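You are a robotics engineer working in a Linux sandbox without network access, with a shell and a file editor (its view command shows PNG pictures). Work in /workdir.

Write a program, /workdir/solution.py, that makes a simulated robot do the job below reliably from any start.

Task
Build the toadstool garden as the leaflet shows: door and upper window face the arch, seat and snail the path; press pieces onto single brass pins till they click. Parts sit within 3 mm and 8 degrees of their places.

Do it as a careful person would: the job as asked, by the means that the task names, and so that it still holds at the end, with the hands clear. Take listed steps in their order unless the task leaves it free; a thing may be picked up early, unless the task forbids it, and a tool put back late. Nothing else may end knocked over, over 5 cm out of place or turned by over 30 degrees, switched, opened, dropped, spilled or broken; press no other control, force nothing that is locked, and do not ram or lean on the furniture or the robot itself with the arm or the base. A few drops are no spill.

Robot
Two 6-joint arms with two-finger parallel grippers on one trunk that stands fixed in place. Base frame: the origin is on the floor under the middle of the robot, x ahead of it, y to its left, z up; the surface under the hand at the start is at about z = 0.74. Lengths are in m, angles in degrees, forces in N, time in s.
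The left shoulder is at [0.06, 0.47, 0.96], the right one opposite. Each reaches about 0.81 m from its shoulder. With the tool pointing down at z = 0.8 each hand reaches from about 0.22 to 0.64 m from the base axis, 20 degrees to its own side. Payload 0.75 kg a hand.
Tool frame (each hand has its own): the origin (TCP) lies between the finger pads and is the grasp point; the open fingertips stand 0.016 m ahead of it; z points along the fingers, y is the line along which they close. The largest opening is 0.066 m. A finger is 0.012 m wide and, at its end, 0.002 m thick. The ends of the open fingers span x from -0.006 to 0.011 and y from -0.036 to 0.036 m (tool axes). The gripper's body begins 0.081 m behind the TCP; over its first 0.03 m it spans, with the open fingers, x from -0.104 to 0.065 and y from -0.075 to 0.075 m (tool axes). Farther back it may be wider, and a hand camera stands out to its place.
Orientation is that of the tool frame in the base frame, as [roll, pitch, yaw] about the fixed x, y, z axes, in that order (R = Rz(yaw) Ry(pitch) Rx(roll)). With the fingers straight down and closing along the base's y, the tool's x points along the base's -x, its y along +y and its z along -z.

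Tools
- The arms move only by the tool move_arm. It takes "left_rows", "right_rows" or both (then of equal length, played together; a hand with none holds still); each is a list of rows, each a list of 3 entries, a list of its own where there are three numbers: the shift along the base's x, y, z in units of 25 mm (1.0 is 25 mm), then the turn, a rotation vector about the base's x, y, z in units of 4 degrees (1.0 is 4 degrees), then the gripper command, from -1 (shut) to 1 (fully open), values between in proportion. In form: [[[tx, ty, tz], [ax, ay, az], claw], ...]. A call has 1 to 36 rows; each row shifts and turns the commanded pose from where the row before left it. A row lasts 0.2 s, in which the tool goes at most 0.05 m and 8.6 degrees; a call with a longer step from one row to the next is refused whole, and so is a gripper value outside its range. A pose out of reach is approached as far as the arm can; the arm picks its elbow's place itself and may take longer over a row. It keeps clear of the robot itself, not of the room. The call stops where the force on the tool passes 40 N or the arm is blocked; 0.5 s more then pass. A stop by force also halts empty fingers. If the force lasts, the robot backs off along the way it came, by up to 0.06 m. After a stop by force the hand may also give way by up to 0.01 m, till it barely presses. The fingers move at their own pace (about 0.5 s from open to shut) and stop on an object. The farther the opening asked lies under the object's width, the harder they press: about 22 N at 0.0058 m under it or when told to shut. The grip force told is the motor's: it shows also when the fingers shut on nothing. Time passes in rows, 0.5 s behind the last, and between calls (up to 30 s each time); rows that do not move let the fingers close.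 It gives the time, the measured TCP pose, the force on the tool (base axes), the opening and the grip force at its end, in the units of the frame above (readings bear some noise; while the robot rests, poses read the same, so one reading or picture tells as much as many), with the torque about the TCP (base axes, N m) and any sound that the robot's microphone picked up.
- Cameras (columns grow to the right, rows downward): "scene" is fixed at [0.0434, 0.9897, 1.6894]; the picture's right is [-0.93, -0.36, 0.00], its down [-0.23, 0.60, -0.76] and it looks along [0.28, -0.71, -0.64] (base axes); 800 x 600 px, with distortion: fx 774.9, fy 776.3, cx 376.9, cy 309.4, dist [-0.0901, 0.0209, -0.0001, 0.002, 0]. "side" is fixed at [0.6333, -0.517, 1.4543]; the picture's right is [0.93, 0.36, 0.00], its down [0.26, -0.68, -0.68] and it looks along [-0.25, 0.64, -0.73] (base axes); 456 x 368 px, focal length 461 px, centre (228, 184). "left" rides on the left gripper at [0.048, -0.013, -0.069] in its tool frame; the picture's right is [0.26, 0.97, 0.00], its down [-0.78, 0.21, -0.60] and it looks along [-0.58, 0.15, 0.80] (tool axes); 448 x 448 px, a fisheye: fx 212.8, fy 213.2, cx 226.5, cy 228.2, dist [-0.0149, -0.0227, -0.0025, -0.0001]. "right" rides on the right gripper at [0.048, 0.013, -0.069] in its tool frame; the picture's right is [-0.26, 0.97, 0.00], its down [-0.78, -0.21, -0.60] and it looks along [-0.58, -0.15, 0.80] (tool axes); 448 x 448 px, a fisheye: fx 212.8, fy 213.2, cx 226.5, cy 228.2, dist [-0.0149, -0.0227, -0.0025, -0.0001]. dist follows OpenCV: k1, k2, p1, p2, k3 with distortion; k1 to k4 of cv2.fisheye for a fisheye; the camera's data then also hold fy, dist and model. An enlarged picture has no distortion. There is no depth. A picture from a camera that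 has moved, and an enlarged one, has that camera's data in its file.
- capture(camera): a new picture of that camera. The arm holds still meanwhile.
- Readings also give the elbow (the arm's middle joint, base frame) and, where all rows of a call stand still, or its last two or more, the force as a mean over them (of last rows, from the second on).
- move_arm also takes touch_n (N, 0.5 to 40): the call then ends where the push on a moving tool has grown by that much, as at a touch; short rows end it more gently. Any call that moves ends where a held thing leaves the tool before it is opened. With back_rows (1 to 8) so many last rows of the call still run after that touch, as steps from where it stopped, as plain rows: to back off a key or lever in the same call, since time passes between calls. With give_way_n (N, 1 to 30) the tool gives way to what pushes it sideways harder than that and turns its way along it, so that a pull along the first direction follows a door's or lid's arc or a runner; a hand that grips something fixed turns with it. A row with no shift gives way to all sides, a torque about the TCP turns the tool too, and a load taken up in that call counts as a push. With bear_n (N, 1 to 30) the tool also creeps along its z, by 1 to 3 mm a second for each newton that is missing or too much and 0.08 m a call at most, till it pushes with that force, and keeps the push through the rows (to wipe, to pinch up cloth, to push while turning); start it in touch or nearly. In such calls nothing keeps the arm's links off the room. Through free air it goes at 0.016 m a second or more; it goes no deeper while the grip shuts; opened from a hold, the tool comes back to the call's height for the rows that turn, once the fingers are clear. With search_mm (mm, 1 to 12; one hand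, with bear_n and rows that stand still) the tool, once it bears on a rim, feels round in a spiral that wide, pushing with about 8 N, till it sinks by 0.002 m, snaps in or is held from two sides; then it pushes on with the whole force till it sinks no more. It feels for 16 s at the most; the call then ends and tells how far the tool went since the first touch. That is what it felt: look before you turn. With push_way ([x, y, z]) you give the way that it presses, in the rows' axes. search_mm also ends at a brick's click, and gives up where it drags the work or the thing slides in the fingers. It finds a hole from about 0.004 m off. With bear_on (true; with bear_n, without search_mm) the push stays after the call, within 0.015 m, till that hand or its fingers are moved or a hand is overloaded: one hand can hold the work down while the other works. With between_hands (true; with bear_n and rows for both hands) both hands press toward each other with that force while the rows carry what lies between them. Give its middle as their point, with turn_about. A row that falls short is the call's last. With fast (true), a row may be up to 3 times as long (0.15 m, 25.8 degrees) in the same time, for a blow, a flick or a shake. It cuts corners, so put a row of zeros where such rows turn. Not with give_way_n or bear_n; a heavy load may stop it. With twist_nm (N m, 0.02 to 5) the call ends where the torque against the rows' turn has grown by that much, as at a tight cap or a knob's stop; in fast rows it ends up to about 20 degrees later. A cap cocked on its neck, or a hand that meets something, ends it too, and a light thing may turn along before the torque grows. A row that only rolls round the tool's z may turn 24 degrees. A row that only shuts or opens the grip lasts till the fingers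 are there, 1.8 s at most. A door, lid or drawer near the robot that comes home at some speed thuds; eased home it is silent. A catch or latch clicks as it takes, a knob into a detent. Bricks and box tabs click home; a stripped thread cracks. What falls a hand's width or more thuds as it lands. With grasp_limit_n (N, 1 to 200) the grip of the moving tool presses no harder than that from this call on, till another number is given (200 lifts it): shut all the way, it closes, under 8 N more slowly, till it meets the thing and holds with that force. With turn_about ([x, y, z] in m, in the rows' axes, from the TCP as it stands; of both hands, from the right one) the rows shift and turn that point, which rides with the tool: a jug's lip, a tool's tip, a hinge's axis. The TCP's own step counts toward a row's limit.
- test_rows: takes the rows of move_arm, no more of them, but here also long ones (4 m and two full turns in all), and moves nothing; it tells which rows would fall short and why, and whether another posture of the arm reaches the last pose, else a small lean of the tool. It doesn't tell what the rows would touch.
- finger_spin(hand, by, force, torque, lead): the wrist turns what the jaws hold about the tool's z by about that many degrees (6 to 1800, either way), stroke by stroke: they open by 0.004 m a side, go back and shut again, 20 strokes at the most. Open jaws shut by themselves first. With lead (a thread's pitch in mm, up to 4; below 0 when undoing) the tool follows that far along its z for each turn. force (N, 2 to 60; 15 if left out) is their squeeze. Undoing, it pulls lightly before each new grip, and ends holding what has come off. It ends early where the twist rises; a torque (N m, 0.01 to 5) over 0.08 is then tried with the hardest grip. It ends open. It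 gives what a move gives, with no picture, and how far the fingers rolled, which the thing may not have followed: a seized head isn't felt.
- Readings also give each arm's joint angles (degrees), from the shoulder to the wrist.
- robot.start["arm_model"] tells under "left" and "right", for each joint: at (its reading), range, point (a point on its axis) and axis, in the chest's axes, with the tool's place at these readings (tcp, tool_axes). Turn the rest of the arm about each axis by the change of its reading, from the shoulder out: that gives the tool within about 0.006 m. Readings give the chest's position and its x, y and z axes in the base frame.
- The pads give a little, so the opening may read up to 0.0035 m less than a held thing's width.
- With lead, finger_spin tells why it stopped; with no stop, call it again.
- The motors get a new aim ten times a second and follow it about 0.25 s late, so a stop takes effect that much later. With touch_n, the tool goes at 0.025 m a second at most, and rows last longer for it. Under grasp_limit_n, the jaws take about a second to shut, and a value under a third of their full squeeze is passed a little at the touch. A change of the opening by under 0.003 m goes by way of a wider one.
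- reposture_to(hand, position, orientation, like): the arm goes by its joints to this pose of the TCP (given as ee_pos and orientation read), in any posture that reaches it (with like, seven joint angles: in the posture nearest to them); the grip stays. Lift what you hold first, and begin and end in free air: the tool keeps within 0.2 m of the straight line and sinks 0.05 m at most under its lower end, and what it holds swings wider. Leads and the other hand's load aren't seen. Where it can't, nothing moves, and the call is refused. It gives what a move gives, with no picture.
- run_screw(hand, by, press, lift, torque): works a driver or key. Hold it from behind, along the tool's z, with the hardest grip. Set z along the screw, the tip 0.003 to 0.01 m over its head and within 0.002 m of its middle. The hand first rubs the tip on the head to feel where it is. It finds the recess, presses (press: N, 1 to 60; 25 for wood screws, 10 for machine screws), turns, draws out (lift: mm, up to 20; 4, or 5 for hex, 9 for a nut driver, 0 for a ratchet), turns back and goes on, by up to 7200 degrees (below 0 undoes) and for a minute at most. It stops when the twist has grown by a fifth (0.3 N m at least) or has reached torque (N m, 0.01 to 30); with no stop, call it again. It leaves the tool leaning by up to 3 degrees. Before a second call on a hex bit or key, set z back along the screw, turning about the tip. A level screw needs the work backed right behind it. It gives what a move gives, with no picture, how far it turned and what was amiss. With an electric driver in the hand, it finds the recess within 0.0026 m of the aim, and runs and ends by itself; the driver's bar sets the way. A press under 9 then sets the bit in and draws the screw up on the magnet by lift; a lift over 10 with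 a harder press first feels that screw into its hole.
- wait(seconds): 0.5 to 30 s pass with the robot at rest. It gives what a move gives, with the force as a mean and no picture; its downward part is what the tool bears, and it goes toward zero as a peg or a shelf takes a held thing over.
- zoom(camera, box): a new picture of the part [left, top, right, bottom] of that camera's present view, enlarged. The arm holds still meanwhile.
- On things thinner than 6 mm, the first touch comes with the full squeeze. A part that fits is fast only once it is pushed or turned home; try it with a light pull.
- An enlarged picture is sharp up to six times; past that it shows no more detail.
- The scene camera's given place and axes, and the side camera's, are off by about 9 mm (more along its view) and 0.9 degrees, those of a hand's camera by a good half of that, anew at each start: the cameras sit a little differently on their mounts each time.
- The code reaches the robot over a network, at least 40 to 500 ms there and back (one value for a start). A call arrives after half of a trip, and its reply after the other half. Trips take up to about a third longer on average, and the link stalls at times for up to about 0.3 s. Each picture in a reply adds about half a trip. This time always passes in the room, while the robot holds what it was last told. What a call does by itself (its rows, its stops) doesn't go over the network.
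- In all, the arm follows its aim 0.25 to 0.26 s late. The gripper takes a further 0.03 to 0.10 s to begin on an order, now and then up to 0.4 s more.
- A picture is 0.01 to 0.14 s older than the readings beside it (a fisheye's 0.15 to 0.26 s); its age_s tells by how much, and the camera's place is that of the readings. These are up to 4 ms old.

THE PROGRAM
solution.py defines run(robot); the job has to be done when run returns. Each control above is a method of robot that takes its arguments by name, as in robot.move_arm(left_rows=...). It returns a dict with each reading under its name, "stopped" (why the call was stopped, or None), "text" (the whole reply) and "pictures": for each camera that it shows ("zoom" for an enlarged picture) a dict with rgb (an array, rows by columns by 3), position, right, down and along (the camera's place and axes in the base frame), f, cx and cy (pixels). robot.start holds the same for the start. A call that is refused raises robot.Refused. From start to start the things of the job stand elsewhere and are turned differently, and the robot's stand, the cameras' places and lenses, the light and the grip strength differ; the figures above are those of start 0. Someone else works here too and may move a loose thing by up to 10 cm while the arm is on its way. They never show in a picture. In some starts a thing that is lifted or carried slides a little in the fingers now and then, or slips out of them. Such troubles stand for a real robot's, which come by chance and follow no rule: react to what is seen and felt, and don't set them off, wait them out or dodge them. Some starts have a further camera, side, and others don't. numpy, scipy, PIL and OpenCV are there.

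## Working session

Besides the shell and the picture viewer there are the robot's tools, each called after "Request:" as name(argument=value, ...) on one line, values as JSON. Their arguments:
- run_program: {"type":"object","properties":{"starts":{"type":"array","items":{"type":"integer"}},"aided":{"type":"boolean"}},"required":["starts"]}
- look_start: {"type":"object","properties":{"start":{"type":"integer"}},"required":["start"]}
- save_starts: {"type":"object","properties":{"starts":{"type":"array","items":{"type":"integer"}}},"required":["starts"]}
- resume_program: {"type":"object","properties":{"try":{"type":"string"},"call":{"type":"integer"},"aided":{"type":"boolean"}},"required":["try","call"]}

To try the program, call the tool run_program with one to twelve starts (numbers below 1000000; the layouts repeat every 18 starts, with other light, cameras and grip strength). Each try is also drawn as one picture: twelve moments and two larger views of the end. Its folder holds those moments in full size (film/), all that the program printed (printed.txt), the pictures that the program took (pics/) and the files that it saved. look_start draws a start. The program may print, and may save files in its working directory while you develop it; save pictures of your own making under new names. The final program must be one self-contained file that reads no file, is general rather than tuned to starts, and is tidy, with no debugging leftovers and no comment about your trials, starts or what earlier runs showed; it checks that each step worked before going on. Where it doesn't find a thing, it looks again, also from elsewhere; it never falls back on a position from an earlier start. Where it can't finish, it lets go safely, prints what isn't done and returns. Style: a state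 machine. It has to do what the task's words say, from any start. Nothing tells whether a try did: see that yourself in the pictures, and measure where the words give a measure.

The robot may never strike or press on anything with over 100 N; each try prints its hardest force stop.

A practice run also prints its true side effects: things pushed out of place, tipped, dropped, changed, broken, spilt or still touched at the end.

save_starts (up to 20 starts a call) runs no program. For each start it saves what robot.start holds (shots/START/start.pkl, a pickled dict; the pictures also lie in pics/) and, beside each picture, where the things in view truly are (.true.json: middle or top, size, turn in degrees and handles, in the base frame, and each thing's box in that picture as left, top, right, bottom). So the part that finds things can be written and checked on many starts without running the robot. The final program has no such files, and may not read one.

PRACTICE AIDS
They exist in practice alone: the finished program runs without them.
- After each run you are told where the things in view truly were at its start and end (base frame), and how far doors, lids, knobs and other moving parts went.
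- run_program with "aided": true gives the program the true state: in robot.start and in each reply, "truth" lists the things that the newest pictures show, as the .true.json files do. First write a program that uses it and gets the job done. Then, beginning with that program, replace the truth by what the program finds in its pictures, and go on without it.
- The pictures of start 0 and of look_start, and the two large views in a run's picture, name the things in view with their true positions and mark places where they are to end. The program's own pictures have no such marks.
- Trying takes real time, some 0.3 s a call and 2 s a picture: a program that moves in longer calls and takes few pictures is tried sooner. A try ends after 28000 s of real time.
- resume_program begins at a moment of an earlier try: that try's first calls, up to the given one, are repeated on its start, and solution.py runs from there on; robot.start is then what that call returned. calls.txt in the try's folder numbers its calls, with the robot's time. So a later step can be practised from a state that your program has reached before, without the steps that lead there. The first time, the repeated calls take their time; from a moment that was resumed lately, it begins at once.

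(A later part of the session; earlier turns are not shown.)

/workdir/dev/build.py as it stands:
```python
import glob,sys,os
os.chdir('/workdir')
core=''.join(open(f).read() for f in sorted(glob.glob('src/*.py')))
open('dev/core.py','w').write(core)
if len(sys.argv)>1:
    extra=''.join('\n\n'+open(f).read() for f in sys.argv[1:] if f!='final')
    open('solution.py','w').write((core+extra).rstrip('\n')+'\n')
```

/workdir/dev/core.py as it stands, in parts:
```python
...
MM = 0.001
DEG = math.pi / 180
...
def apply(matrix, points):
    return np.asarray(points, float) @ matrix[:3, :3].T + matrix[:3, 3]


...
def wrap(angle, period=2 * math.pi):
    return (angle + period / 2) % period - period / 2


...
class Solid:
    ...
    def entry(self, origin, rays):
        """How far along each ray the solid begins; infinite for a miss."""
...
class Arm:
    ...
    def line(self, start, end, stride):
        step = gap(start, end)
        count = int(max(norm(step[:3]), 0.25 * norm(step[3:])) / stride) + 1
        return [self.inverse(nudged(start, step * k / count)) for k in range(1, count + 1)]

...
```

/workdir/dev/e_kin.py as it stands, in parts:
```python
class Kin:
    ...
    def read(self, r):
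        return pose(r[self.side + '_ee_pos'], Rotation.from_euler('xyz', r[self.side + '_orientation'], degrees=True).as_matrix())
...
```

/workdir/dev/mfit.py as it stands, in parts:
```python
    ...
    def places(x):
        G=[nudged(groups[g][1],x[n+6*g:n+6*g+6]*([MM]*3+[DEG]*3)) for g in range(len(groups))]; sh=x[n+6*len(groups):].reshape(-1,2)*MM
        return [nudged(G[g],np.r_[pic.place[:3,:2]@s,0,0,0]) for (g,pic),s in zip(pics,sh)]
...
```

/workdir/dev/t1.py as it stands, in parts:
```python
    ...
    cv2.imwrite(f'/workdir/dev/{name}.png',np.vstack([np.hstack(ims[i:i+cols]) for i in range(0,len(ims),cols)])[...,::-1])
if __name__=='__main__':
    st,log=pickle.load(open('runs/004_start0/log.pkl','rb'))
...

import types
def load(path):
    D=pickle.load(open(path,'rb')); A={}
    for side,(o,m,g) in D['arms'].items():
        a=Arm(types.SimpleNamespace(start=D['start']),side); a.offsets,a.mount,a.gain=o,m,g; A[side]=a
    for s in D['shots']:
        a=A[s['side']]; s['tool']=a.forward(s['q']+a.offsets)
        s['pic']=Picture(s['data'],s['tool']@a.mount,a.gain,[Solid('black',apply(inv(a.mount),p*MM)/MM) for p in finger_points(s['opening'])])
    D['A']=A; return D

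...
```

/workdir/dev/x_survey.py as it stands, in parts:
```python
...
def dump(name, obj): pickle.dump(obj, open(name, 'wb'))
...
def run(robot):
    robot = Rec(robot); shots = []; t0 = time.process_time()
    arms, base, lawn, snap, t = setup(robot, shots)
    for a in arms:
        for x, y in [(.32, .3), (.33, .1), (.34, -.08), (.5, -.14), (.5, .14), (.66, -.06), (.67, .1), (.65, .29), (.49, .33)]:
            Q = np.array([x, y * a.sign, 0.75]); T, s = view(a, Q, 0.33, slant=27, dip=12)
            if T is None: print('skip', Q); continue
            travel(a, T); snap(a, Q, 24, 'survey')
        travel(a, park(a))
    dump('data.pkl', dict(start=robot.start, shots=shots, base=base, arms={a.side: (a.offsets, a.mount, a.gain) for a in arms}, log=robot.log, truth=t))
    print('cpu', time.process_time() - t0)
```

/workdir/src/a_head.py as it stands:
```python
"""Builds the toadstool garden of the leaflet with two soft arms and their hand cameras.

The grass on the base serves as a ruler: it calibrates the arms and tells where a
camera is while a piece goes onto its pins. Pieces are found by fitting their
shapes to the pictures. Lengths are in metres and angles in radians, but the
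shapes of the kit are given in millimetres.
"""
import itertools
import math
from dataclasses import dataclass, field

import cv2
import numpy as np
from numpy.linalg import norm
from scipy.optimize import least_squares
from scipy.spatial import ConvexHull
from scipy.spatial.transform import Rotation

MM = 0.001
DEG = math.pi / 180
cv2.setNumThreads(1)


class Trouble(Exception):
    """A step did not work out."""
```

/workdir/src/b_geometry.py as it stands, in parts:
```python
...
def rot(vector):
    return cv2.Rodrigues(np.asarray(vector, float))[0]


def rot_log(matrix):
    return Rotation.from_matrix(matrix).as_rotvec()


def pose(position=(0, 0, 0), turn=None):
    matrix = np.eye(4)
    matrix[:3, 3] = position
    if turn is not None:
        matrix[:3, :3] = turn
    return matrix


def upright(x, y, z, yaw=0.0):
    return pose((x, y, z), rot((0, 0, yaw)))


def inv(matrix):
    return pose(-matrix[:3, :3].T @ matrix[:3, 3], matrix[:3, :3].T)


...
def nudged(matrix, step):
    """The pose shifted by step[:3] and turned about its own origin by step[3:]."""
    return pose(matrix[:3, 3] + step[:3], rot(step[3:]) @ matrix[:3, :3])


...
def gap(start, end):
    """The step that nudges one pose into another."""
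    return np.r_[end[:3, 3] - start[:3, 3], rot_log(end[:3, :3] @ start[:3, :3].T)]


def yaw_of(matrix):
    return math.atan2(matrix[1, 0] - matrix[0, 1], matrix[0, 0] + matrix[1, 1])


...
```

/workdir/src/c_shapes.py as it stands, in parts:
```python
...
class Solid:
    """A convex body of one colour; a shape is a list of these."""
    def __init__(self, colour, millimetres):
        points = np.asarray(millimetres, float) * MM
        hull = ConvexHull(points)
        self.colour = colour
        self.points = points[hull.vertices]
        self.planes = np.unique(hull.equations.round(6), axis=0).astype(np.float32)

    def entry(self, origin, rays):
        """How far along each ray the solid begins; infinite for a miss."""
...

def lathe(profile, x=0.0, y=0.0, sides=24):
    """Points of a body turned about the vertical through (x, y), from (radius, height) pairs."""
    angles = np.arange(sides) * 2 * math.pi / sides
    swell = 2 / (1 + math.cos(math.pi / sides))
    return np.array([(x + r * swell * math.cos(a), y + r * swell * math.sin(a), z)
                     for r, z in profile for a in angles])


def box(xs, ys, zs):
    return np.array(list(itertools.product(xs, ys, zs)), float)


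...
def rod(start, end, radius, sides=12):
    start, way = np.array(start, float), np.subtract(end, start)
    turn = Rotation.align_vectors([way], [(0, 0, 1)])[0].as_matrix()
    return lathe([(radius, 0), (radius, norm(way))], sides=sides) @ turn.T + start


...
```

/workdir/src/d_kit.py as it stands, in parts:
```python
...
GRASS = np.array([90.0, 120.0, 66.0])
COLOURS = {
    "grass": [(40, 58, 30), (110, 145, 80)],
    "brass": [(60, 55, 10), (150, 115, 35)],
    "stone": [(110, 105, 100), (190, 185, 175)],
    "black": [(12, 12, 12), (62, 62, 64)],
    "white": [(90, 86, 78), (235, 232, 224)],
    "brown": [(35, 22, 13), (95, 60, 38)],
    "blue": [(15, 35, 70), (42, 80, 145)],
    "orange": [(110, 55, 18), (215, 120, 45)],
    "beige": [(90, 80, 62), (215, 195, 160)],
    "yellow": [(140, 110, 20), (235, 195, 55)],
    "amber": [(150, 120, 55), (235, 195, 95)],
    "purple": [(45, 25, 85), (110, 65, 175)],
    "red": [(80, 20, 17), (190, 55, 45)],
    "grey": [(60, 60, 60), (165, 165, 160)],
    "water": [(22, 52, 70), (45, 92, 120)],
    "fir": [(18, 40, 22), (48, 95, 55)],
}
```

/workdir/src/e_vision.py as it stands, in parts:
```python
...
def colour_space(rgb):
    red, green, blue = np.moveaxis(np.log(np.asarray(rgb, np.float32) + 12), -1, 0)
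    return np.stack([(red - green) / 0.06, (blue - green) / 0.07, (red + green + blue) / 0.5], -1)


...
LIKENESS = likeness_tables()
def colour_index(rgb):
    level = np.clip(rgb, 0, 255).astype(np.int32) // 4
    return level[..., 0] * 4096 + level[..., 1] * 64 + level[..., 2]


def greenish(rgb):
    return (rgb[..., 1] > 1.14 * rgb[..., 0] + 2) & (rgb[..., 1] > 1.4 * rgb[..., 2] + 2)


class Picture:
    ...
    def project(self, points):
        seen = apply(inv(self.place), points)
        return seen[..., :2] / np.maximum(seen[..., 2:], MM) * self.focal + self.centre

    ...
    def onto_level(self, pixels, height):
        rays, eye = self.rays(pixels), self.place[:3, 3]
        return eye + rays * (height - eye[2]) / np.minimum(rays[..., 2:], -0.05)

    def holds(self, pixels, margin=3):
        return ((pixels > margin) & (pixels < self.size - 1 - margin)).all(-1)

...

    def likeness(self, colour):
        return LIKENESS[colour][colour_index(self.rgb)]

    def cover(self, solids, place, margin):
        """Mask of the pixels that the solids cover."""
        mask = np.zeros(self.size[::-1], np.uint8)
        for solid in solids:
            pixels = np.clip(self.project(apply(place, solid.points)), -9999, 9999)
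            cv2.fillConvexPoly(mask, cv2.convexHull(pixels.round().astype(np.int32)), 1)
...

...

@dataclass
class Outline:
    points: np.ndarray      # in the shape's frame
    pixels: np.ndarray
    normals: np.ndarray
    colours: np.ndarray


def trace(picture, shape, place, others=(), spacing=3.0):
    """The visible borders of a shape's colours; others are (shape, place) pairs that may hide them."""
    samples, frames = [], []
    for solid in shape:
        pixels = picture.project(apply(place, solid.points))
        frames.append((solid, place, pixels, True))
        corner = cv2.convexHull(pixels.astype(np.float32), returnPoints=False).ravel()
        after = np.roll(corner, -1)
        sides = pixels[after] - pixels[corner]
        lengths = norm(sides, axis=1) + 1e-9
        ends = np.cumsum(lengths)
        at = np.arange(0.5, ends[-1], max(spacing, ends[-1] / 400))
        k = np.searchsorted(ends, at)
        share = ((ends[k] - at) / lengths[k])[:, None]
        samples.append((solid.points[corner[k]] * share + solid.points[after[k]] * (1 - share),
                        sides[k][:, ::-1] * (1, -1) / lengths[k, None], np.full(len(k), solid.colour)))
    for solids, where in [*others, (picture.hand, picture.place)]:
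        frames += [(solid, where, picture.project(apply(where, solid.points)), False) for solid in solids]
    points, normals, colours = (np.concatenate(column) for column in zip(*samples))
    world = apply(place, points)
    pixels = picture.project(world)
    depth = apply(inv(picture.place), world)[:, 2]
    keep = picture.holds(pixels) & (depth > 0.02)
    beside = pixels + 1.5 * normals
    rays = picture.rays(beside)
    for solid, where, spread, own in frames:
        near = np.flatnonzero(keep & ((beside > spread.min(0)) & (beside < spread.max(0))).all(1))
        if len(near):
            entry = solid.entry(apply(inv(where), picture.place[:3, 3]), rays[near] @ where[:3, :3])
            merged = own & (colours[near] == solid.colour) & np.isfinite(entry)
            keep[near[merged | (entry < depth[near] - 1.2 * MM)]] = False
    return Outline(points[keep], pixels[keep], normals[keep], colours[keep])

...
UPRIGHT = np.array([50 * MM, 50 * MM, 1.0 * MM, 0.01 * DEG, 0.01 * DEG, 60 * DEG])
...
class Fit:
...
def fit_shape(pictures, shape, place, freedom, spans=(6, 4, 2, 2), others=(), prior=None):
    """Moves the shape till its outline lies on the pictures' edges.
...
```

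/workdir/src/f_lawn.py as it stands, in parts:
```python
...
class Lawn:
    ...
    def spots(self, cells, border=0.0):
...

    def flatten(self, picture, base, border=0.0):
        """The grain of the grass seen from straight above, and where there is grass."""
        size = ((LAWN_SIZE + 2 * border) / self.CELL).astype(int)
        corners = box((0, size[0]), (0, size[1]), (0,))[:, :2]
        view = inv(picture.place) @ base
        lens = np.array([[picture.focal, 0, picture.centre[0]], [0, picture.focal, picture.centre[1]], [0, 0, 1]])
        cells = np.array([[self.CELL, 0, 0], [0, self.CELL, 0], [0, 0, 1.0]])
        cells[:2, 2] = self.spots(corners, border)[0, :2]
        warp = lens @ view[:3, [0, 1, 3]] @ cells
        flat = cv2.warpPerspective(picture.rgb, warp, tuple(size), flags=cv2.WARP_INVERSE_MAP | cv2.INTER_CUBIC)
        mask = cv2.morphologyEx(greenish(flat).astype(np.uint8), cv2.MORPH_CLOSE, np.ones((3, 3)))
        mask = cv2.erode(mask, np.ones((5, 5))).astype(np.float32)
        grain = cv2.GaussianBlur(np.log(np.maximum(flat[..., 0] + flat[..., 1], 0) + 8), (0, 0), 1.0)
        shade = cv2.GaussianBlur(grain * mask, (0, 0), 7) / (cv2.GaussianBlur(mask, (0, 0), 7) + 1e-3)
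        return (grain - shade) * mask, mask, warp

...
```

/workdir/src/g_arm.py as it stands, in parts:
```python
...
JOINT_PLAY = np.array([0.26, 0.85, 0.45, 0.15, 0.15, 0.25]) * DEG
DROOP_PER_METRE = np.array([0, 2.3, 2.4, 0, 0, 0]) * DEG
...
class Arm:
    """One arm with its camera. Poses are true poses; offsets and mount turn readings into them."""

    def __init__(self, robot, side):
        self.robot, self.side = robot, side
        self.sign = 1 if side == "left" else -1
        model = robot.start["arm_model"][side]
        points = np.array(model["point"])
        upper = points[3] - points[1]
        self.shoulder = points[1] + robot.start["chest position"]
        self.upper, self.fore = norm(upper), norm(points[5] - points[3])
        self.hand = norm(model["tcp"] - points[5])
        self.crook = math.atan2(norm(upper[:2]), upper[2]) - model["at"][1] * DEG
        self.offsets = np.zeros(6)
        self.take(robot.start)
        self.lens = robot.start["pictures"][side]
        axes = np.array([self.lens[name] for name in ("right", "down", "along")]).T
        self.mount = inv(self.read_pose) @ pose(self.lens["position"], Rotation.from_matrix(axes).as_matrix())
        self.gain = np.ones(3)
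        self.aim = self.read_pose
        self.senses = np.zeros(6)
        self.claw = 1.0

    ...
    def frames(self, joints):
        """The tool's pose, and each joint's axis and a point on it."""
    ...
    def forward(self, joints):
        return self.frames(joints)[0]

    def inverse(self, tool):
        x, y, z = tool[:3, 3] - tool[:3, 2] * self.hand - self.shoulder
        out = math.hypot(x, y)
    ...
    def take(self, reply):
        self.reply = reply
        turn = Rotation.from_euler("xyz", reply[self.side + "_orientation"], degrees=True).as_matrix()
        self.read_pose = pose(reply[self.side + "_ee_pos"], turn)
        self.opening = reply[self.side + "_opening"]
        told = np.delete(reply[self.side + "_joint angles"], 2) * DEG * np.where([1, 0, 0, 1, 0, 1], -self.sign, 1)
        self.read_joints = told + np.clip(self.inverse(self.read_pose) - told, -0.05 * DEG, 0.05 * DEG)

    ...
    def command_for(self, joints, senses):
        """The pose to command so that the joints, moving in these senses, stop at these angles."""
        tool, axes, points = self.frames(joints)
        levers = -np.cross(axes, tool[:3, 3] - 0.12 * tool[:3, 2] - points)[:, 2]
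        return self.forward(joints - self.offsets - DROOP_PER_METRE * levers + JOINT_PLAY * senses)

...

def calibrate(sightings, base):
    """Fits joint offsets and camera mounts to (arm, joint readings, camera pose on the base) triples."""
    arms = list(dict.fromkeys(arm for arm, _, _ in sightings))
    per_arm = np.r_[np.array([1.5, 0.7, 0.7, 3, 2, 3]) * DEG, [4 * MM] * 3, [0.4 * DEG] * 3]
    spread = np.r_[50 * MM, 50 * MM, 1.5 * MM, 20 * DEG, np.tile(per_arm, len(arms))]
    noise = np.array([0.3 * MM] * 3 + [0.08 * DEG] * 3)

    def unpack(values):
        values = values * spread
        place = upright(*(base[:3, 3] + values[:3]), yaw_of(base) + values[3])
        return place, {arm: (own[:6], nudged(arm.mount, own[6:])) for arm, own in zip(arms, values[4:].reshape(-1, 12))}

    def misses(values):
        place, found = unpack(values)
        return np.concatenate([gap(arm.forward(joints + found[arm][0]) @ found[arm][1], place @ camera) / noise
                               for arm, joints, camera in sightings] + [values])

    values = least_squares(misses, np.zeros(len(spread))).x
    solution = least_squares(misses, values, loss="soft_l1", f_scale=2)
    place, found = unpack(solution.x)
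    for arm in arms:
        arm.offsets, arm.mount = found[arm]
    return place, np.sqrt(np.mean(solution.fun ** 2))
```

View /workdir/dev/v.png

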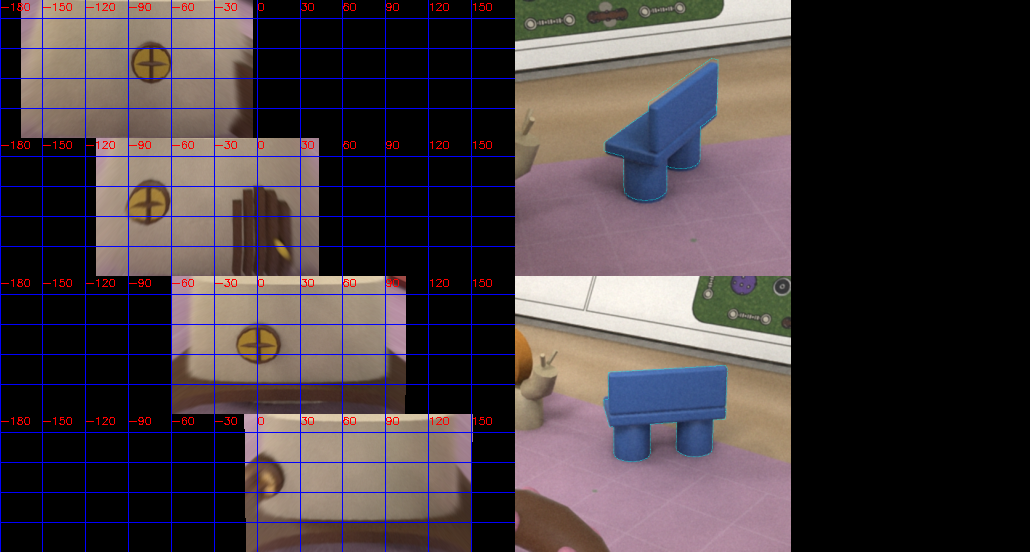

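```bash
cd /workdir
python - <<'E'
import re
p='src/c_shapes.py'; s=open(p).read()
s=s.replace('''        self.planes = np.unique(hull.equations.round(6), axis=0).astype(np.float32)
''','''        self.planes = np.unique(hull.equations.round(6), axis=0).astype(np.float32)
        self.faces = points[hull.simplices]
''')
s=s.replace('''def lathe(profile''','''def skin(shape, spacing):
    """Points all over the surface of a shape."""
    points = []
    for face in np.concatenate([solid.faces for solid in shape]):
        count = int(norm(face - np.roll(face, 1, 0), axis=1).max() / spacing) + 1
        points.append(face[0] + (np.c_[np.triu_indices(count + 1)] / count) @ (face[1] - face[2], face[2] - face[0]))
    points = np.vstack(points)
    return points[np.unique((points / spacing).round(), axis=0, return_index=True)[1]]


def lathe(profile''')
open(p,'w').write(s)
p='src/d_kit.py'; s=open(p).read()
s=s.rstrip('\n')+'''


@dataclass
class Grip:
    """Where the pads meet a piece, in millimetres and degrees in the piece's frame."""
    spot: tuple
    width: float                # at the pads
    span: float                 # the widest part that passes between the fingers
    headings: tuple = tuple(range(0, 360, 15))
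    steepest: float = 50        # greatest tilt of the hand
    cost: float = 0.0


ALONG, ACROSS = (0, 180), (90, 270)


class Kind:
    """A sort of piece. Its frame lies in the middle of its foot; period is the turn after which it looks the same."""

    def __init__(self, name, key, shape, grips, period=0, depth=9, clicks=False):
        self.name, self.key, self.grips, self.clicks = name, key, grips, clicks
        self.shape = [Solid(colour, points) for colour, points in shape]
        self.period, self.depth = period * DEG, depth * MM
        self.skin = skin(self.shape, 1.5 * MM)
        self.height = self.skin[:, 2].max()
        self.radius = norm(self.skin[:, :2], axis=1).max()


def window(angle, radius, height):
    turn = rot((0, 0, angle * DEG)).T
    return [("brown", rod((0, 1 - radius, height), (0, -0.6 - radius, height), 6.6, 16) @ turn),
            ("pane", rod((0, -radius, height), (0, -0.7 - radius, height), 5.2, 16) @ turn)]


def toadstool(colour):
    return Kind(colour + " toadstool", colour,
                [("beige", lathe([(9, 0), (9.2, 4), (6.7, 19)])),
                 (colour, lathe([(13, 19), (13.6, 23), (12.5, 27), (9.5, 31), (5.5, 34), (1, 35.5)]))],
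                [Grip((0, 0, 21.5), 27, 30)], clicks=True)


BOW = [(14 * math.cos(a), 0, 36.7 + 14 * math.sin(a)) for a in np.linspace(0, math.pi, 9)]
FENCE = Kind("fence", "white",
             [("white", lathe([(5.8, 0), (5.8, 26.7), (3.5, 29.7)], x)) for x in (-18, 18)]
             + [("white", np.r_[box((x - 2.6, x + 2.6), (-2.4, 2.4), (2.9, 24.8)), box((x,), (-2.4, 2.4), (27.6,))])
                for x in (-8, 0, 8)]
             + [("white", box((-13, 13), (-1.3, 1.3), (z - 1.4, z + 1.4))) for z in (9.2, 20.2)],
             [Grip((18, 0, 17), 11.6, 11.6, ALONG), Grip((-18, 0, 17), 11.6, 11.6, ALONG),
              Grip((0, 0, 17), 47.6, 47.6, ACROSS)], period=180)
ARCH = Kind("arch", "brown",
            [("brown", lathe([(5.7, 0), (5.7, 35.7), (4.2, 36.7)], x)) for x in (-14, 14)]
            + [("brown", rod(start, end, 3.8)) for start, end in zip(BOW, BOW[1:])],
            [Grip((14, 0, 24), 11.4, 12, ALONG), Grip((-14, 0, 24), 11.4, 12, ALONG),
             Grip((0, 0, 30), 39.4, 40, ACROSS)], period=180)
SEAT = Kind("seat", "blue",
            [("blue", lathe([(5.7, 0), (5.7, 13.5)], x)) for x in (-10, 10)]
            + [("blue", box((-18, 18), (-7.8, 7.8), (12.7, 15.5))), ("blue", box((-18, 18), (5.2, 7.8), (15, 29.8)))],
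            [Grip((0, 0, 15), 15.6, 16, ALONG), Grip((0, 3, 16), 36, 36, ACROSS)], period=360)
SNAIL = Kind("snail", "orange",
             [("beige", lathe([(5.8, 0), (5.8, 10.9), (4, 12.7)], x)) for x in (-6.5, 6.5)]
             + [("orange", np.r_[rod((2.9, -3, 21.9), (2.9, 3, 21.9), 10.4, 24),
                                 rod((2.9, -4.4, 21.9), (2.9, 4.4, 21.9), 8.6, 24)]),
                ("beige", rod((-7, 0, 11.4), (-14, 0, 17.2), 3.9)), ("beige", rod((-14, 0, 17.2), (-17.5, 0, 21.8), 3.9))],
             [Grip((2.9, 0, 22), 8.8, 9, ALONG)], period=360)
LAMP = Kind("lamp", "black",
            [("black", lathe([(9.4, 0), (9.4, 2.8), (5.8, 5)])), ("black", lathe([(5.8, 5), (5.8, 13.7), (3, 17)])),
             ("black", lathe([(3, 17), (3, 41.6)], sides=12)), ("amber", lathe([(6.1, 41.6), (6.3, 53.8)])),
             ("black", lathe([(8.5, 53.8), (8.5, 54.8), (1, 61.8)]))],
            [Grip((0, 0, 14), 11.6, 17)], clicks=True)
WELL = Kind("well", "water",
            [("grey", lathe([(14.5, 0), (15.1, 3), (15.1, 19.2), (14.5, 20.7)])),
             ("water", lathe([(10.5, 20), (10.5, 20.8)]))],
            [Grip((0, 0, 14), 29, 30)], clicks=True)
TREE = Kind("tree", "fir",
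            [("brown", lathe([(10.9, 0), (10.9, 2), (6, 6)])), ("brown", lathe([(6, 6), (6, 13)], sides=12)),
             ("fir", lathe([(16, 13), (16, 18), (9, 32)], sides=20)),
             ("fir", lathe([(13.9, 29), (13.9, 33), (7, 48)], sides=20)),
             ("fir", lathe([(9.5, 47), (1, 66)], sides=20))],
            [Grip((0, 0, 17), 31, 33)], clicks=True)
TEA_LIGHT = Kind("tea light", "white",
                 [("white", lathe([(18.4, 0), (18.4, 15.4), (17.6, 16.2)], sides=32)),
                  ("amber", lathe([(3, 16.2), (4.3, 22), (0.7, 34)], sides=12))],
                 [Grip((0, 0, 16), 36.8, 37)], depth=7)
LOWER = Kind("lower storey", "beige",
             [("beige", lathe([(27.6, 0), (28.5, 10), (28.3, 25), (27, 46)], sides=36)),
              ("brown", np.r_[box((-8.5, 8.5), (-28.4, -27), (1, 25)), box((-2, 2), (-29.4, -27), (1, 29.5))])]
             + window(75, 28.3, 25.5) + window(-75, 28.3, 25.5),
             [Grip((0, 0, 39), 55, 57)], period=360, depth=7)
UPPER = Kind("upper storey", "beige",
             [("beige", lathe([(22.4, 0), (22.4, 6)], sides=36)), ("brown", lathe([(28.3, 6), (28.3, 10)], sides=36)),
              ("beige", lathe([(25.4, 10), (23.5, 44)], sides=36)),
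              ("beige", lathe([(5.7, 44), (5.7, 52.8), (4.5, 54)]))] + window(0, 24.6, 24),
             [Grip((0, 0, 37), 48, 50)], period=360, depth=6)
ROOF = Kind("roof", "red",
            [("red", lathe([(46, 0), (46.5, 3), (44, 9), (40, 16), (33, 23), (24, 29), (15, 33), (9, 34.5)], sides=40)),
             ("beige", lathe([(10.3, 34), (10, 53)])), ("brass", lathe([(2.5, 53), (2.5, 60.8), (1.3, 62)], sides=12))],
            [Grip((0, 0, 45), 20, 21)], depth=10)
CAP = Kind("small cap", "red",
           [("red", lathe([(17.5, 0), (17.5, 3), (16.5, 7), (14, 12), (9.5, 17), (5, 21)], sides=32)),
            ("red", lathe([(5, 21), (0.8, 30)], sides=12))],
           [Grip((0, 0, 8.5), 34, 36)], clicks=True)
ORANGE, PURPLE, YELLOW = (toadstool(colour) for colour in ("orange", "purple", "yellow"))

# The leaflet's steps, one after another: the kind and its x, y, z and yaw on the base.
LEAFLET = [
    (FENCE, -106, -36, 0, 90), (FENCE, 106, -36, 0, 90), (FENCE, -55, -71, 0, 0), (FENCE, 55, -71, 0, 0),
    (ARCH, 0, -71, 0, 0),
    (SNAIL, 100, 17, 0, 0), (SEAT, 33, -33, 0, -90), (LAMP, -28, -35, 0, 0),
    (WELL, 73, -34, 0, 0), (ORANGE, 55, 8, 0, 0), (PURPLE, -70, -36, 0, 0), (YELLOW, -72, 10, 0, 0),
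    (TEA_LIGHT, 0, 32, 0, 0), (TREE, -88, 58, 0, 0), (TREE, 85, 60, 0, 0),
    (LOWER, 0, 32, 0, 0),
    (UPPER, 0, 32, 40, 0),
    (ROOF, 0, 32, 84, 0), (CAP, 0, 32, 137, 0),
]


'''
s=s.replace('''    "purple"''','''    "pane": [(75, 55, 18), (170, 130, 40)],
    "purple"''',1)
open(p,'w').write(s)

p='src/g_arm.py'; s=open(p).read()
s=s.replace('''        self.offsets = np.zeros(6)
        self.take''','''        self.offsets, self.root = np.zeros(6), np.eye(4)
        self.take''')
s=s.replace('''"""One arm with its camera. Poses are true poses; offsets and mount turn readings into them."""''','''"""One arm with its camera. Poses are true poses; root, offsets and mount turn readings into them."""''')
s=s.replace('''        return self.frames(joints)[0]

    def inverse(self, tool):
''','''        return self.root @ self.frames(joints)[0]

    def inverse(self, tool):
        return self.solve(inv(self.root) @ tool)

    def solve(self, tool):
''')
s=s.replace("np.clip(self.inverse(self.read_pose) - told","np.clip(self.solve(self.read_pose) - told")
s=s.replace("return self.forward(joints - self.offsets - DROOP_PER_METRE * levers + JOINT_PLAY * senses)","return self.frames(joints - self.offsets - DROOP_PER_METRE * levers + JOINT_PLAY * senses)[0]")
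s=s[:s.index('def calibrate')]+'''def calibrate(sightings, base):
    """Fits the arms' errors to (arm, joint readings, camera pose on the base) triples.

    Returns the base's pose and how badly the sightings fit, where 1 is usual.
    """
    arms = list(dict.fromkeys(arm for arm, _, _ in sightings))
    per_arm = np.r_[np.array([1.5, 0.7, 0.7, 3, 2, 3]) * DEG, [4 * MM] * 3, [0.4 * DEG] * 3,
                    np.array([2.5, 2.5, 1.5]) * MM, np.array([0.4, 0.4, 0.01]) * DEG]
    spread = np.r_[50 * MM, 50 * MM, 1.5 * MM, 20 * DEG, np.tile(per_arm, len(arms))]
    noise = np.array([0.25 * MM] * 3 + [0.07 * DEG] * 3)

    def unpack(values):
        values = values * spread
        place = upright(*(base[:3, 3] + values[:3]), yaw_of(base) + values[3])
        return place, {arm: (own[:6], nudged(arm.told_mount, own[6:12]),
                             nudged(pose(arm.shoulder), own[12:]) @ pose(-arm.shoulder))
                       for arm, own in zip(arms, values[4:].reshape(-1, 18))}

    def misses(values):
        place, found = unpack(values)
        errors = []
        for arm, joints, camera in sightings:
            offsets, mount, root = found[arm]
            errors.append(gap(root @ arm.frames(joints + offsets)[0] @ mount, place @ camera) / noise)
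        return np.concatenate(errors + [values])

    values = least_squares(misses, np.zeros(len(spread)), max_nfev=6).x
    solution = least_squares(misses, values, loss="soft_l1", f_scale=2, max_nfev=6)
    place, found = unpack(solution.x)
    for arm in arms:
        arm.offsets, arm.mount, arm.root = found[arm]
    return place, np.sqrt(np.mean(solution.fun ** 2))


'''
s=s.replace('''        self.gain = np.ones(3)''','''        self.told_mount = self.mount
        self.gain = np.ones(3)''')
open(p,'w').write(s)
p='src/b_geometry.py'; s=open(p).read()
s=s.replace('''    return Rotation.from_matrix(matrix).as_rotvec()''','''    sine = np.array([matrix[2, 1] - matrix[1, 2], matrix[0, 2] - matrix[2, 0], matrix[1, 0] - matrix[0, 1]]) / 2
    cosine, size = (np.trace(matrix) - 1) / 2, math.hypot(*sine) + 1e-12
    return sine * math.atan2(size, cosine) / size if cosine > -0.9 else Rotation.from_matrix(matrix).as_rotvec()''').rstrip('\n')+'\n\n\n'
open(p,'w').write(s)
p='dev/t1.py'; s=open(p).read()
s=s[:s.index("if __name__")]+s[s.index("import types"):]
s=s.replace('''    for side,(o,m,g) in D['arms'].items():
        a=Arm(types.SimpleNamespace(start=D['start']),side); a.offsets,a.mount,a.gain=o,m,g; A[side]=a
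''','''    for side,v in D['arms'].items():
        a=Arm(types.SimpleNamespace(start=D['start']),side); a.offsets,a.mount,a.gain=v[:3]; A[side]=a
        if len(v)>3: a.root=v[3]
    if len(v)==3 and all('cam' in s for s in D['shots'][:1]):
        D['base'],D['rms']=calibrate([(A[s['side']],s['q'],s['cam']) for s in D['shots'] if 'cam' in s],upright(*D['base'][:2,3],0.758,yaw_of(D['base'])))
''')
open(p,'w').write(s)
p='dev/x_survey.py'; s=open(p).read()
s=s.replace("(a.offsets, a.mount, a.gain)","(a.offsets, a.mount, a.gain, a.root)"); open(p,'w').write(s)
E
python dev/build.py dev/x_survey.py && cd dev && time python -c "
import time;t=time.time()
from t1 import *
print(time.time()-t,[len(k[0].skin) for k in LEAFLET])
import glob
for f in sorted(glob.glob('../runs/0[01][81]*/data.pkl')):
    t=time.time(); D=load(f); print(f,D.get('rms'),D['base'][:3,3]*1000,round(time.time()-t,1))
"
```

```text
1.6026005744934082 [2348, 2348, 2348, 2348, 2309, 1412, 1799, 1391, 1894, 1555, 1555, 1555, 2126, 3384, 3384, 6954, 7535, 9308, 1612]
../runs/008_start0/data.pkl 0.7993293077703073 [485.32 110.32 756.73] 1.0
../runs/008_start1/data.pkl 0.668225452374191 [483.19  58.65 758.04] 1.1
../runs/011_start2/data.pkl 0.6125441357603963 [488.04  65.98 758.36] 1.5
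../runs/011_start3/data.pkl 0.6142837329217898 [459.46  15.61 758.17] 1.5
../runs/011_start4/data.pkl 0.6106934401241707 [471.98  68.24 758.11] 1.2
../runs/011_start5/data.pkl 24.4782589730154 [533.25 -77.27 762.48] 1.4
../runs/011_start6/data.pkl 0.7112925236858108 [488.35  57.88 758.01] 1.7
../runs/011_start7/data.pkl 0.6988865551279387 [478.3   12.64 758.16] 1.3
real	0m12.578s
user	0m17.206s
sys	0m0.504s
```

```bash
cd /workdir && python - <<'E'
p='src/e_vision.py'; s=open(p).read()
s=s.replace('''    return (rgb[..., 1] > 1.14 * rgb[..., 0] + 2) & (rgb[..., 1] > 1.4 * rgb[..., 2] + 2)''','''    red, green, blue = np.moveaxis(rgb, -1, 0)
    return (green > 1.14 * red + 2) & (green < 1.7 * red) & (green > 1.4 * blue + 2)''')
s=s.replace('''    def likeness(self, colour):
        return LIKENESS[colour][colour_index(self.rgb)]
''','''    @functools.cached_property
    def index(self):
        return colour_index(self.rgb)

    def likeness(self, colour):
        return LIKENESS[colour][self.index]

    def homography(self, plane, cell):
        """The map to pixels from square cells on a frame's x-y plane."""
        lens = np.array([[self.focal, 0, self.centre[0]], [0, self.focal, self.centre[1]], [0, 0, 1]])
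        return lens @ (inv(self.place) @ plane)[:3, [0, 1, 3]] * (cell, cell, 1)

    @functools.cached_property
    def open_view(self):
        return ~self.cover(self.hand, self.place, 4)

    def shows(self, point, margin=3):
        pixel = self.project(point)
        return bool(self.holds(pixel, margin) and self.open_view[int(pixel[1]), int(pixel[0])])
''')
open(p,'w').write(s)
p='src/a_head.py'; s=open(p).read()
s=s.replace("import itertools","import functools\nimport itertools"); open(p,'w').write(s)
p='src/f_lawn.py'; s=open(p).read()
a=s.index("        corners = box((0, size[0])"); b=s.index("        flat = cv2.warpPerspective")
s=s[:a]+"        warp = picture.homography(base @ pose(self.spots([(0, 0)], border)[0]), self.CELL)\n"+s[b:]
open(p,'w').write(s)
p='src/d_kit.py'; s=open(p).read()
for a,b in [('colour + " toadstool", colour,','colour + " toadstool", (colour, 26),'),('"fence", "white",','"fence", ("white", 16),'),('"arch", "brown",','"arch", ("brown", 50),'),('"seat", "blue",','"seat", ("blue", 15),'),('"snail", "orange",','"snail", ("orange", 22),'),('"lamp", "black",','"lamp", ("black", 56),'),('"well", "water",','"well", ("water", 20),'),('"tree", "fir",','"tree", ("fir", 25),'),('"tea light", "white",','"tea light", ("white", 10),'),('"lower storey", "beige",','"lower storey", ("beige", 30),'),('"upper storey", "beige",','"upper storey", ("beige", 36),'),('"roof", "red",','"roof", ("red", 12),'),('"small cap", "red",','"small cap", ("red", 9),')]:
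    assert a in s,a; s=s.replace(a,b)
s=s.replace('''        self.name, self.key, self.grips, self.clicks = name, key, grips, clicks
''','''        self.name, self.grips, self.clicks = name, grips, clicks
        self.colour, self.core = key[0], np.array([0, 0, key[1] * MM])
''')
open(p,'w').write(s)
E
cat > src/h_find.py <<'E'
# ---------------------------------------------------------------- finding pieces

CELL = 2 * MM
CORNER = np.array([0.1, -0.66])     # the maps of the table begin here
CELLS = (420, 660)


def on_level(picture, image, height):
    """An image of the picture's size, laid onto the table's map at some height."""
    return cv2.warpPerspective(image, picture.homography(pose((*CORNER, height)), CELL), CELLS,
                               flags=cv2.WARP_INVERSE_MAP | cv2.INTER_LINEAR)


def colour_spots(pictures, kind, height, count):
    """The places where all pictures show a patch of the kind's colour and size at this height."""
    total = views = 0
    for picture in pictures:
        in_view = picture.open_view.astype(np.float32)
        total = total + on_level(picture, picture.likeness(kind.colour) * in_view, height)
        views = views + on_level(picture, in_view, height)
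    share, size = total / (views + 0.2), min(kind.radius, 0.03) / CELL
    score = cv2.GaussianBlur(share, (0, 0), 0.3 * size) - cv2.GaussianBlur(share, (0, 0), 1.2 * size)
    rows, columns = np.nonzero((score == cv2.dilate(score, np.ones((15, 15)))) & (score > 0.04))
    best = np.argsort(-score[rows, columns])[:count]
    return CORNER + np.c_[columns[best], rows[best]] * CELL


def best_views(pictures, point, count=4):
    """The pictures that show a point, those first that have it near their middle."""
    showing = [picture for picture in pictures if picture.shows(point, 15)]
    return sorted(showing, key=lambda picture: norm(picture.project(point) - picture.size / 2))[:count]


def sweep(pictures, shape, places, radius):
    """Of these poses and all their level shifts within the radius, the one that best frames the shape's colours."""
    shifts = box(*[np.linspace(-radius, radius, 13)] * 2, (0,))
    colours = {solid.colour for solid in shape}
    maps = [{colour: cv2.blur(picture.likeness(colour), (3, 3)) for colour in colours} for picture in pictures]
    best, most = places[0], -1
    for place in places:
        scores, count = np.zeros(len(shifts)), 1
        for picture, likeness in zip(pictures, maps):
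            outline = trace(picture, shape, place, spacing=6)
            moves = picture.project(place[:3, 3] + shifts) - picture.project(place[:3, 3])
            step = outline.normals * 1.5 * MM * picture.focal / norm(place[:3, 3] - picture.place[:3, 3])
            count += len(step)
            for colour in np.unique(outline.colours):
                rows = outline.colours == colour
                inside, outside = (cv2.remap(likeness[colour], (pixels[rows] + moves[:, None]).astype(np.float32),
                                             None, cv2.INTER_NEAREST)
                                   for pixels in (outline.pixels - step, outline.pixels + step))
                scores += (inside * (1 - outside)).sum(1)
        if scores.max() / count > most:
            best, most = pose(shifts[scores.argmax()]) @ place, scores.max() / count
    return best


def turns_of(kind, place, stride):
    """The pose turned about the vertical into all ways that look different."""
    return [nudged(place, np.r_[0, 0, 0, 0, 0, yaw]) for yaw in np.arange(0, max(kind.period, DEG), stride)]


def examine(pictures, kind, place, radius=12 * MM):
    """Fits a standing piece whose place is known roughly and whose turn is not."""
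    views = best_views(pictures, apply(place, kind.core))
    if not views:
        return Fit(place)
    place = sweep(views, kind.shape, turns_of(kind, place, 15 * DEG), radius)
    return fit_shape(views, kind.shape, place, UPRIGHT, (6, 4, 2))


def find_standing(pictures, kind, level, count):
    return [examine(pictures, kind, upright(*spot, level))
            for spot in colour_spots(pictures, kind, level + kind.core[2], count + 3)]


E
python dev/build.py && cd dev && cat > det.py <<'E'
from t1 import *
import glob
NAMES={'picket fence':FENCE,'rose arch':ARCH,'blue garden seat':SEAT,'orange snail':SNAIL,'battery tea light':TEA_LIGHT,'lower cottage storey':LOWER,'upper cottage storey':UPPER,'red cottage roof':ROOF,'stone well':WELL,'tiny yellow toadstool':YELLOW,'tiny purple toadstool':PURPLE,'tiny orange toadstool':ORANGE}
KINDS=[k[0] for k in LEAFLET]
def data(s):
    return load(sorted(glob.glob(f'/workdir/runs/0[01][81]_start{s}/data.pkl'))[-1])
if __name__=='__main__':
  res={}
  for s in map(int,sys.argv[1:]):
    D=data(s); pics=[x['pic'] for x in D['shots'] if x['tag']=='survey']; lv=D['base'][2,3]-0.018; t=time.time(); line=[]; res[s]=[]
    for k in dict.fromkeys(KINDS):
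        n=KINDS.count(k); fs=sorted(find_standing(pics,k,lv,n),key=lambda f:-f.support)
        tr=[x for x in D['truth'] if NAMES.get(x['name']) is k]
        def tag(f):
            if not tr: return ''
            x=min(tr,key=lambda x:norm(f.place[:2,3]-x['centre'][:2]))
            if norm(f.place[:2,3]-x['centre'][:2])>0.014: return 'x'
            return 'Y' if k.period and abs(wrap(yaw_of(f.place)-x['yaw']*DEG,k.period))>6*DEG else ''
        line.append(k.name[:5]+' '+','.join(f'{f.support*100:.0f}'+tag(f) for f in fs[:n+1])); res[s]+=[(k.name,f.place,f.support) for f in fs[:n] if tag(f)=='']
    print(s,round(time.time()-t,1),'|'.join(line))
  pickle.dump(res,open('det.pkl','wb'))
E
python det.py 0 1 2 3 4 6 7
```

```text
0 4.4 fence 93,93,88,81,24x|arch 75,65|snail 59,18x|seat 5Y,0x|lamp 90,0|well 0x,0x|orang 57,55|purpl 0x|yello 39,12x|tea l 79,23x|tree 25,22,16|lower 36x,15x|upper 89Y,17x|roof |small 5
1 4.6 fence 84,83,82,78,27x|arch 57,21x|snail 57,21x|seat 12x,10Y|lamp 89,0|well 66,25x|orang 36,20x|purpl 4x|yello 29,18x|tea l 23x,23x|tree 28,24,6|lower 34x,27x|upper 80Y,24x|roof 8x|small 6
2 4.6 fence 91,91,86,29x,0x|arch 37x,32Y|snail 36,18x|seat 20Y,12x|lamp 88,11|well 60,26x|orang 39,10x|purpl |yello 26,19x|tea l 78,18x|tree 15,13,3|lower 36x,30x|upper 76Y,10x|roof |small 
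3 4.5 fence 83,82,33x,28x,0x|arch 39x,37x|snail 60,25x|seat 21,14x|lamp 91,0|well 30x|orang 50,21x|purpl 4x|yello 35,25x|tea l 76,20x|tree 17,0,0|lower 27x,12x|upper 81Y,10x|roof |small 
4 3.9 fence 91,88,88,85,52x|arch 20x,20x|snail 24x,21Y|seat 17x,15|lamp 83,16|well 65,31x|orang 52,21x|purpl 2x|yello 30,22x|tea l 26x,20x|tree 7,5,5|lower 26x,23x|upper 75Y,26x|roof |small 
6 4.0 fence 91,90,90,87,0x|arch 70,30x|snail 50,27x|seat 11x,11x|lamp 86,14|well 62|orang 58,14x|purpl |yello 36,24x|tea l 22x,21x|tree 15,8,0|lower 32x,20Y|upper 70Y,12x|roof |small 
7 5.5 fence 91,90,90,31x,0x|arch 80,22x|snail 56,31x|seat 26Y,14x|lamp 89,0|well 77,32x|orang 46,13x|purpl |yello 31,24x|tea l 67,21x|tree 19,10,0|lower 29x,24Y|upper 85Y,32x|roof |small 
```

```bash
cd /workdir/dev && cat > col.py <<'E'
from det import *
res=pickle.load(open('det.pkl','rb')); K={k.name:k for k in KINDS}; out={}
def labels(p,k,T):
    m=p.cover(k.shape,T,0)&p.open_view; yx=np.argwhere(m)
    if len(yx)<30: return {}
    rays=p.rays(yx[:,::-1])@T[:3,:3]; o=apply(inv(T),p.place[:3,3]); e=np.array([s.entry(o,rays) for s in k.shape]); c=np.array([s.colour for s in k.shape])[e.argmin(0)]; r={}
    for n in np.unique(c):
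        mm=np.zeros(m.shape,np.uint8); q=yx[(c==n)&np.isfinite(e.min(0))]; mm[q[:,0],q[:,1]]=1
        r[n]=p.rgb[cv2.erode(mm,np.ones((3,3) if n in('pane','amber','brass') else (5,5)))>0]
    return r
for s in (0,1,2,3,4,6,7):
    D=data(s); pics=[x['pic'] for x in D['shots'] if x['tag']=='survey']; lv=D['base'][2,3]-0.018
    tb=D['truth'][0]; C=D['base']@inv(upright(*tb['centre'][:2],0.758,tb['yaw']*DEG))
    P=[(NAMES[x['name']],C@upright(*x['centre'][:2],0.74,x['yaw']*DEG)) for x in D['truth'] if x['name'] in NAMES]
    P+=[(K[n],T) for n,T,sup in res[s] if n in('lamp','tree') and sup>0.14]
    for k,T in P:
        v=best_views(pics,apply(T,k.core))
        for p in v:
            for n,px in labels(p,k,T).items():
                if len(px): out.setdefault((n,k.name[:6]),[]).append(px[np.random.choice(len(px),min(len(px),150))])
    for p in pics:
        g=np.random.rand(300,2)*447; w=p.onto_level(g,lv); ok=p.open_view[g[:,1].astype(int),g[:,0].astype(int)]&(w[:,0]>.27)&(w[:,0]<.72)&(abs(w[:,1])<.36); px=p.rgb[g[ok,1].astype(int),g[ok,0].astype(int)]
        c=colour_space(px)*(0.06,0.07,1); out.setdefault(('mat',''),[]).append(px[(abs(c[:,0]-.2)<.1)&(abs(c[:,1]-.12)<.1)]); out.setdefault(('wood',''),[]).append(px[(abs(c[:,0]-.15)<.1)&(abs(c[:,1]+.3)<.13)])
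        out.setdefault(('grass',''),[]).append(px[greenish(px)])
pickle.dump(out,open('col.pkl','wb'))
for key in sorted(out):
    px=np.vstack(out[key]); c=colour_space(px); med=np.median(c,0); ok=norm((c-med)[:,:2],axis=1)<5; px,c=px[ok],c[ok]; o=np.argsort(c[:,2]); n=len(o); r=''
    for a,b in((0,.04),(.35,.65),(.96,1)):
        i=o[int(a*n):int(b*n)]; r+=' '+str(tuple(np.median(px[i],0).astype(int).tolist()))
    i=o[int(.2*n):int(.8*n)]; print(*key,r,'sd',(1.48*np.median(abs(c[i]-np.median(c[i],0)),0))[:2].round(1),round(ok.mean(),2))
E
python col.py
```

```text
amber lamp  (145, 120, 57) (163, 139, 76) (196, 166, 107) sd [0.3 1. ] 1.0
amber tea li  (121, 106, 73) (193, 167, 115) (217, 208, 184) sd [0.3 0.6] 1.0
beige lower   (37, 25, 23) (108, 95, 77) (221, 202, 174) sd [0.3 0.5] 1.0
beige orange  (89, 73, 62) (132, 116, 100) (169, 149, 129) sd [0.3 0.3] 1.0
beige purple  (102, 87, 74) (137, 120, 102) (173, 155, 134) sd [0.2 0.3] 1.0
beige roof  (136, 117, 99) (169, 148, 124) (204, 185, 155) sd [0.4 0.3] 1.0
beige snail  (71, 59, 48) (129, 113, 92) (177, 158, 133) sd [0.3 0.5] 0.97
beige upper   (129, 113, 96) (187, 171, 143) (225, 204, 172) sd [0.2 0.2] 1.0
beige yellow  (103, 87, 74) (136, 118, 101) (169, 151, 131) sd [0.4 0.4] 1.0
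black lamp  (34, 31, 33) (55, 54, 56) (78, 79, 83) sd [0.4 0.4] 1.0
blue seat  (32, 48, 76) (50, 74, 119) (73, 104, 159) sd [1.  0.4] 0.99
brass roof  (98, 71, 23) (132, 103, 45) (203, 169, 100) sd [0.5 2.2] 0.85
brown arch  (54, 34, 27) (91, 61, 47) (182, 125, 140) sd [0.4 0.6] 1.0
brown lower   (54, 36, 28) (71, 50, 41) (122, 101, 84) sd [0.6 0.6] 1.0
brown tree  (43, 61, 48) (91, 104, 97) (132, 135, 137) sd [1.9 1.5] 0.95
brown upper   (55, 37, 26) (73, 51, 38) (103, 80, 63) sd [0.3 0.5] 1.0
fir tree  (51, 93, 55) (56, 102, 61) (62, 110, 68) sd [0.2 0.1] 0.98
grass   (57, 79, 45) (89, 120, 66) (113, 144, 82) sd [0.2 0.2] 1.0
grey well  (69, 63, 62) (101, 96, 96) (142, 140, 139) sd [0.4 0.3] 1.0
mat   (96, 75, 85) (158, 126, 143) (189, 151, 171) sd [0.2 0.2] 1.0
orange orange  (135, 75, 35) (192, 112, 55) (221, 143, 92) sd [0.4 1.2] 0.9
orange snail  (91, 58, 27) (162, 106, 48) (204, 138, 75) sd [0.3 1. ] 0.94
pane lower   (85, 60, 29) (131, 99, 50) (180, 137, 80) sd [0.6 1.9] 1.0
pane upper   (88, 61, 28) (126, 94, 46) (169, 135, 77) sd [0.3 1.4] 0.99
purple purple  (78, 56, 96) (110, 87, 149) (159, 143, 185) sd [0.4 0.7] 0.94
red roof  (116, 48, 43) (162, 70, 63) (189, 96, 88) sd [0.7 0.4] 0.91
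water well  (37, 59, 73) (50, 74, 89) (58, 85, 103) sd [1.1 0.3] 0.99
white fence  (94, 87, 82) (162, 155, 147) (221, 216, 206) sd [0.3 0.3] 1.0
white tea li  (118, 107, 105) (207, 205, 196) (250, 243, 235) sd [0.1 0.1] 1.0
wood   (62, 53, 41) (145, 124, 96) (193, 172, 141) sd [0.2 0.3] 1.0
yellow yellow  (144, 114, 40) (195, 161, 60) (227, 193, 97) sd [0.2 1.2] 0.87
```

```bash
cd /workdir && python - <<'E'
p='src/d_kit.py'; s=open(p).read()
a=s.index('COLOURS = {'); b=s.index('}\n',a)+2
s=s[:a]+'''COLOURS = {
    "grass": [(40, 56, 32), (115, 148, 84)],
    "mat": [(60, 47, 54), (205, 164, 186)],
    "wood": [(62, 53, 41), (205, 182, 148)],
    "brass": [(70, 58, 15), (132, 103, 45), (203, 169, 100)],
    "stone": [(110, 105, 100), (190, 185, 175)],
    "black": [(16, 15, 16), (70, 70, 74)],
    "white": [(90, 86, 80), (250, 244, 234)],
    "grey": [(55, 53, 51), (150, 147, 145)],
    "beige": [(62, 53, 43), (132, 117, 98), (228, 208, 176)],
    "brown": [(36, 24, 18), (110, 76, 58)],
    "blue": [(22, 35, 58), (80, 114, 172)],
    "water": [(30, 49, 61), (62, 92, 111)],
    "fir": [(24, 46, 27), (68, 120, 75)],
    "red": [(80, 31, 28), (162, 68, 61), (200, 98, 90)],
    "orange": [(90, 53, 25), (180, 109, 51), (225, 146, 88)],
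    "yellow": [(120, 95, 30), (195, 161, 58), (232, 197, 97)],
    "amber": [(125, 104, 50), (185, 158, 95), (225, 200, 140)],
    "pane": [(75, 53, 24), (180, 140, 78)],
    "purple": [(55, 40, 76), (110, 85, 149), (140, 115, 182)],
}
'''+s[b:]
open(p,'w').write(s)
E
python dev/build.py && cd dev && python det.py 0 1 2 3 4 6 7
```

```text
0 4.9 fence 93,93,88,80,25x|arch 88,19x|snail 85,27x|seat 92,52x|lamp 91,0|well 90,24x|orang 88,28x|purpl 84,31x|yello 83,44x|tea l 24x,23x|tree 43,38,31|lower 43x,32x|upper 95Y,20x|roof 13x,12x|small 80,40
1 5.3 fence 84,84,82,77,29x|arch 79,29x|snail 86,31x|seat 88,29x|lamp 92,0|well 89,19x|orang 70,37x|purpl 74,23x|yello 74,30x|tea l 27x,22x|tree 35,27,24|lower 43x,23x|upper 93Y,30x|roof 10x,10x|small 77,46
2 5.1 fence 91,86,85,29x,0x|arch 90,41x|snail 59,26x|seat 91,25x|lamp 91,10|well 80,21x|orang 71,27x|purpl 81,30x|yello 78,25x|tea l 23x,22x|tree 38,29,10|lower 35x,31x|upper 85Y,23x|roof 13,10x|small 72,44
3 5.2 fence 82,82,38x,27x,0x|arch 89,43x|snail 82,34x|seat 86,30x|lamp 94,0|well 91,21x|orang 79,25x|purpl 76,26x|yello 79,31x|tea l 91,23x|tree 39,37,17|lower 34x,14x|upper 85Y,15x|roof 14,10x|small 77,26
4 5.5 fence 90,88,88,83,52x|arch 88,35x|snail 72,32x|seat 82,24x|lamp 86,15|well 84,19x|orang 85,28x|purpl 80,33x|yello 65,32x|tea l 30x,19x|tree 26,24,11|lower 74,31x|upper 82Y,28x|roof 11x,10x|small 77,47
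6 4.9 fence 90,90,89,87,32x|arch 86,41x|snail 76,38x|seat 89,29x|lamp 93,0|well 88,13x|orang 86,26x|purpl 84,30x|yello 83,33x|tea l 25x,24x|tree 36,32,12|lower 70,36Y|upper 30x,18x|roof 10x,4x|small 81,45
7 4.3 fence 90,90,89,30x,0x|arch 85,45x|snail 86,35x|seat 91,35x|lamp 92,18|well 92,30x|orang 74,22x|purpl 85,27x|yello 77,31x|tea l 83,24x|tree 41,36,16|lower 36x,17x|upper 91Y,37x|roof 15,14x|small 82,25
```

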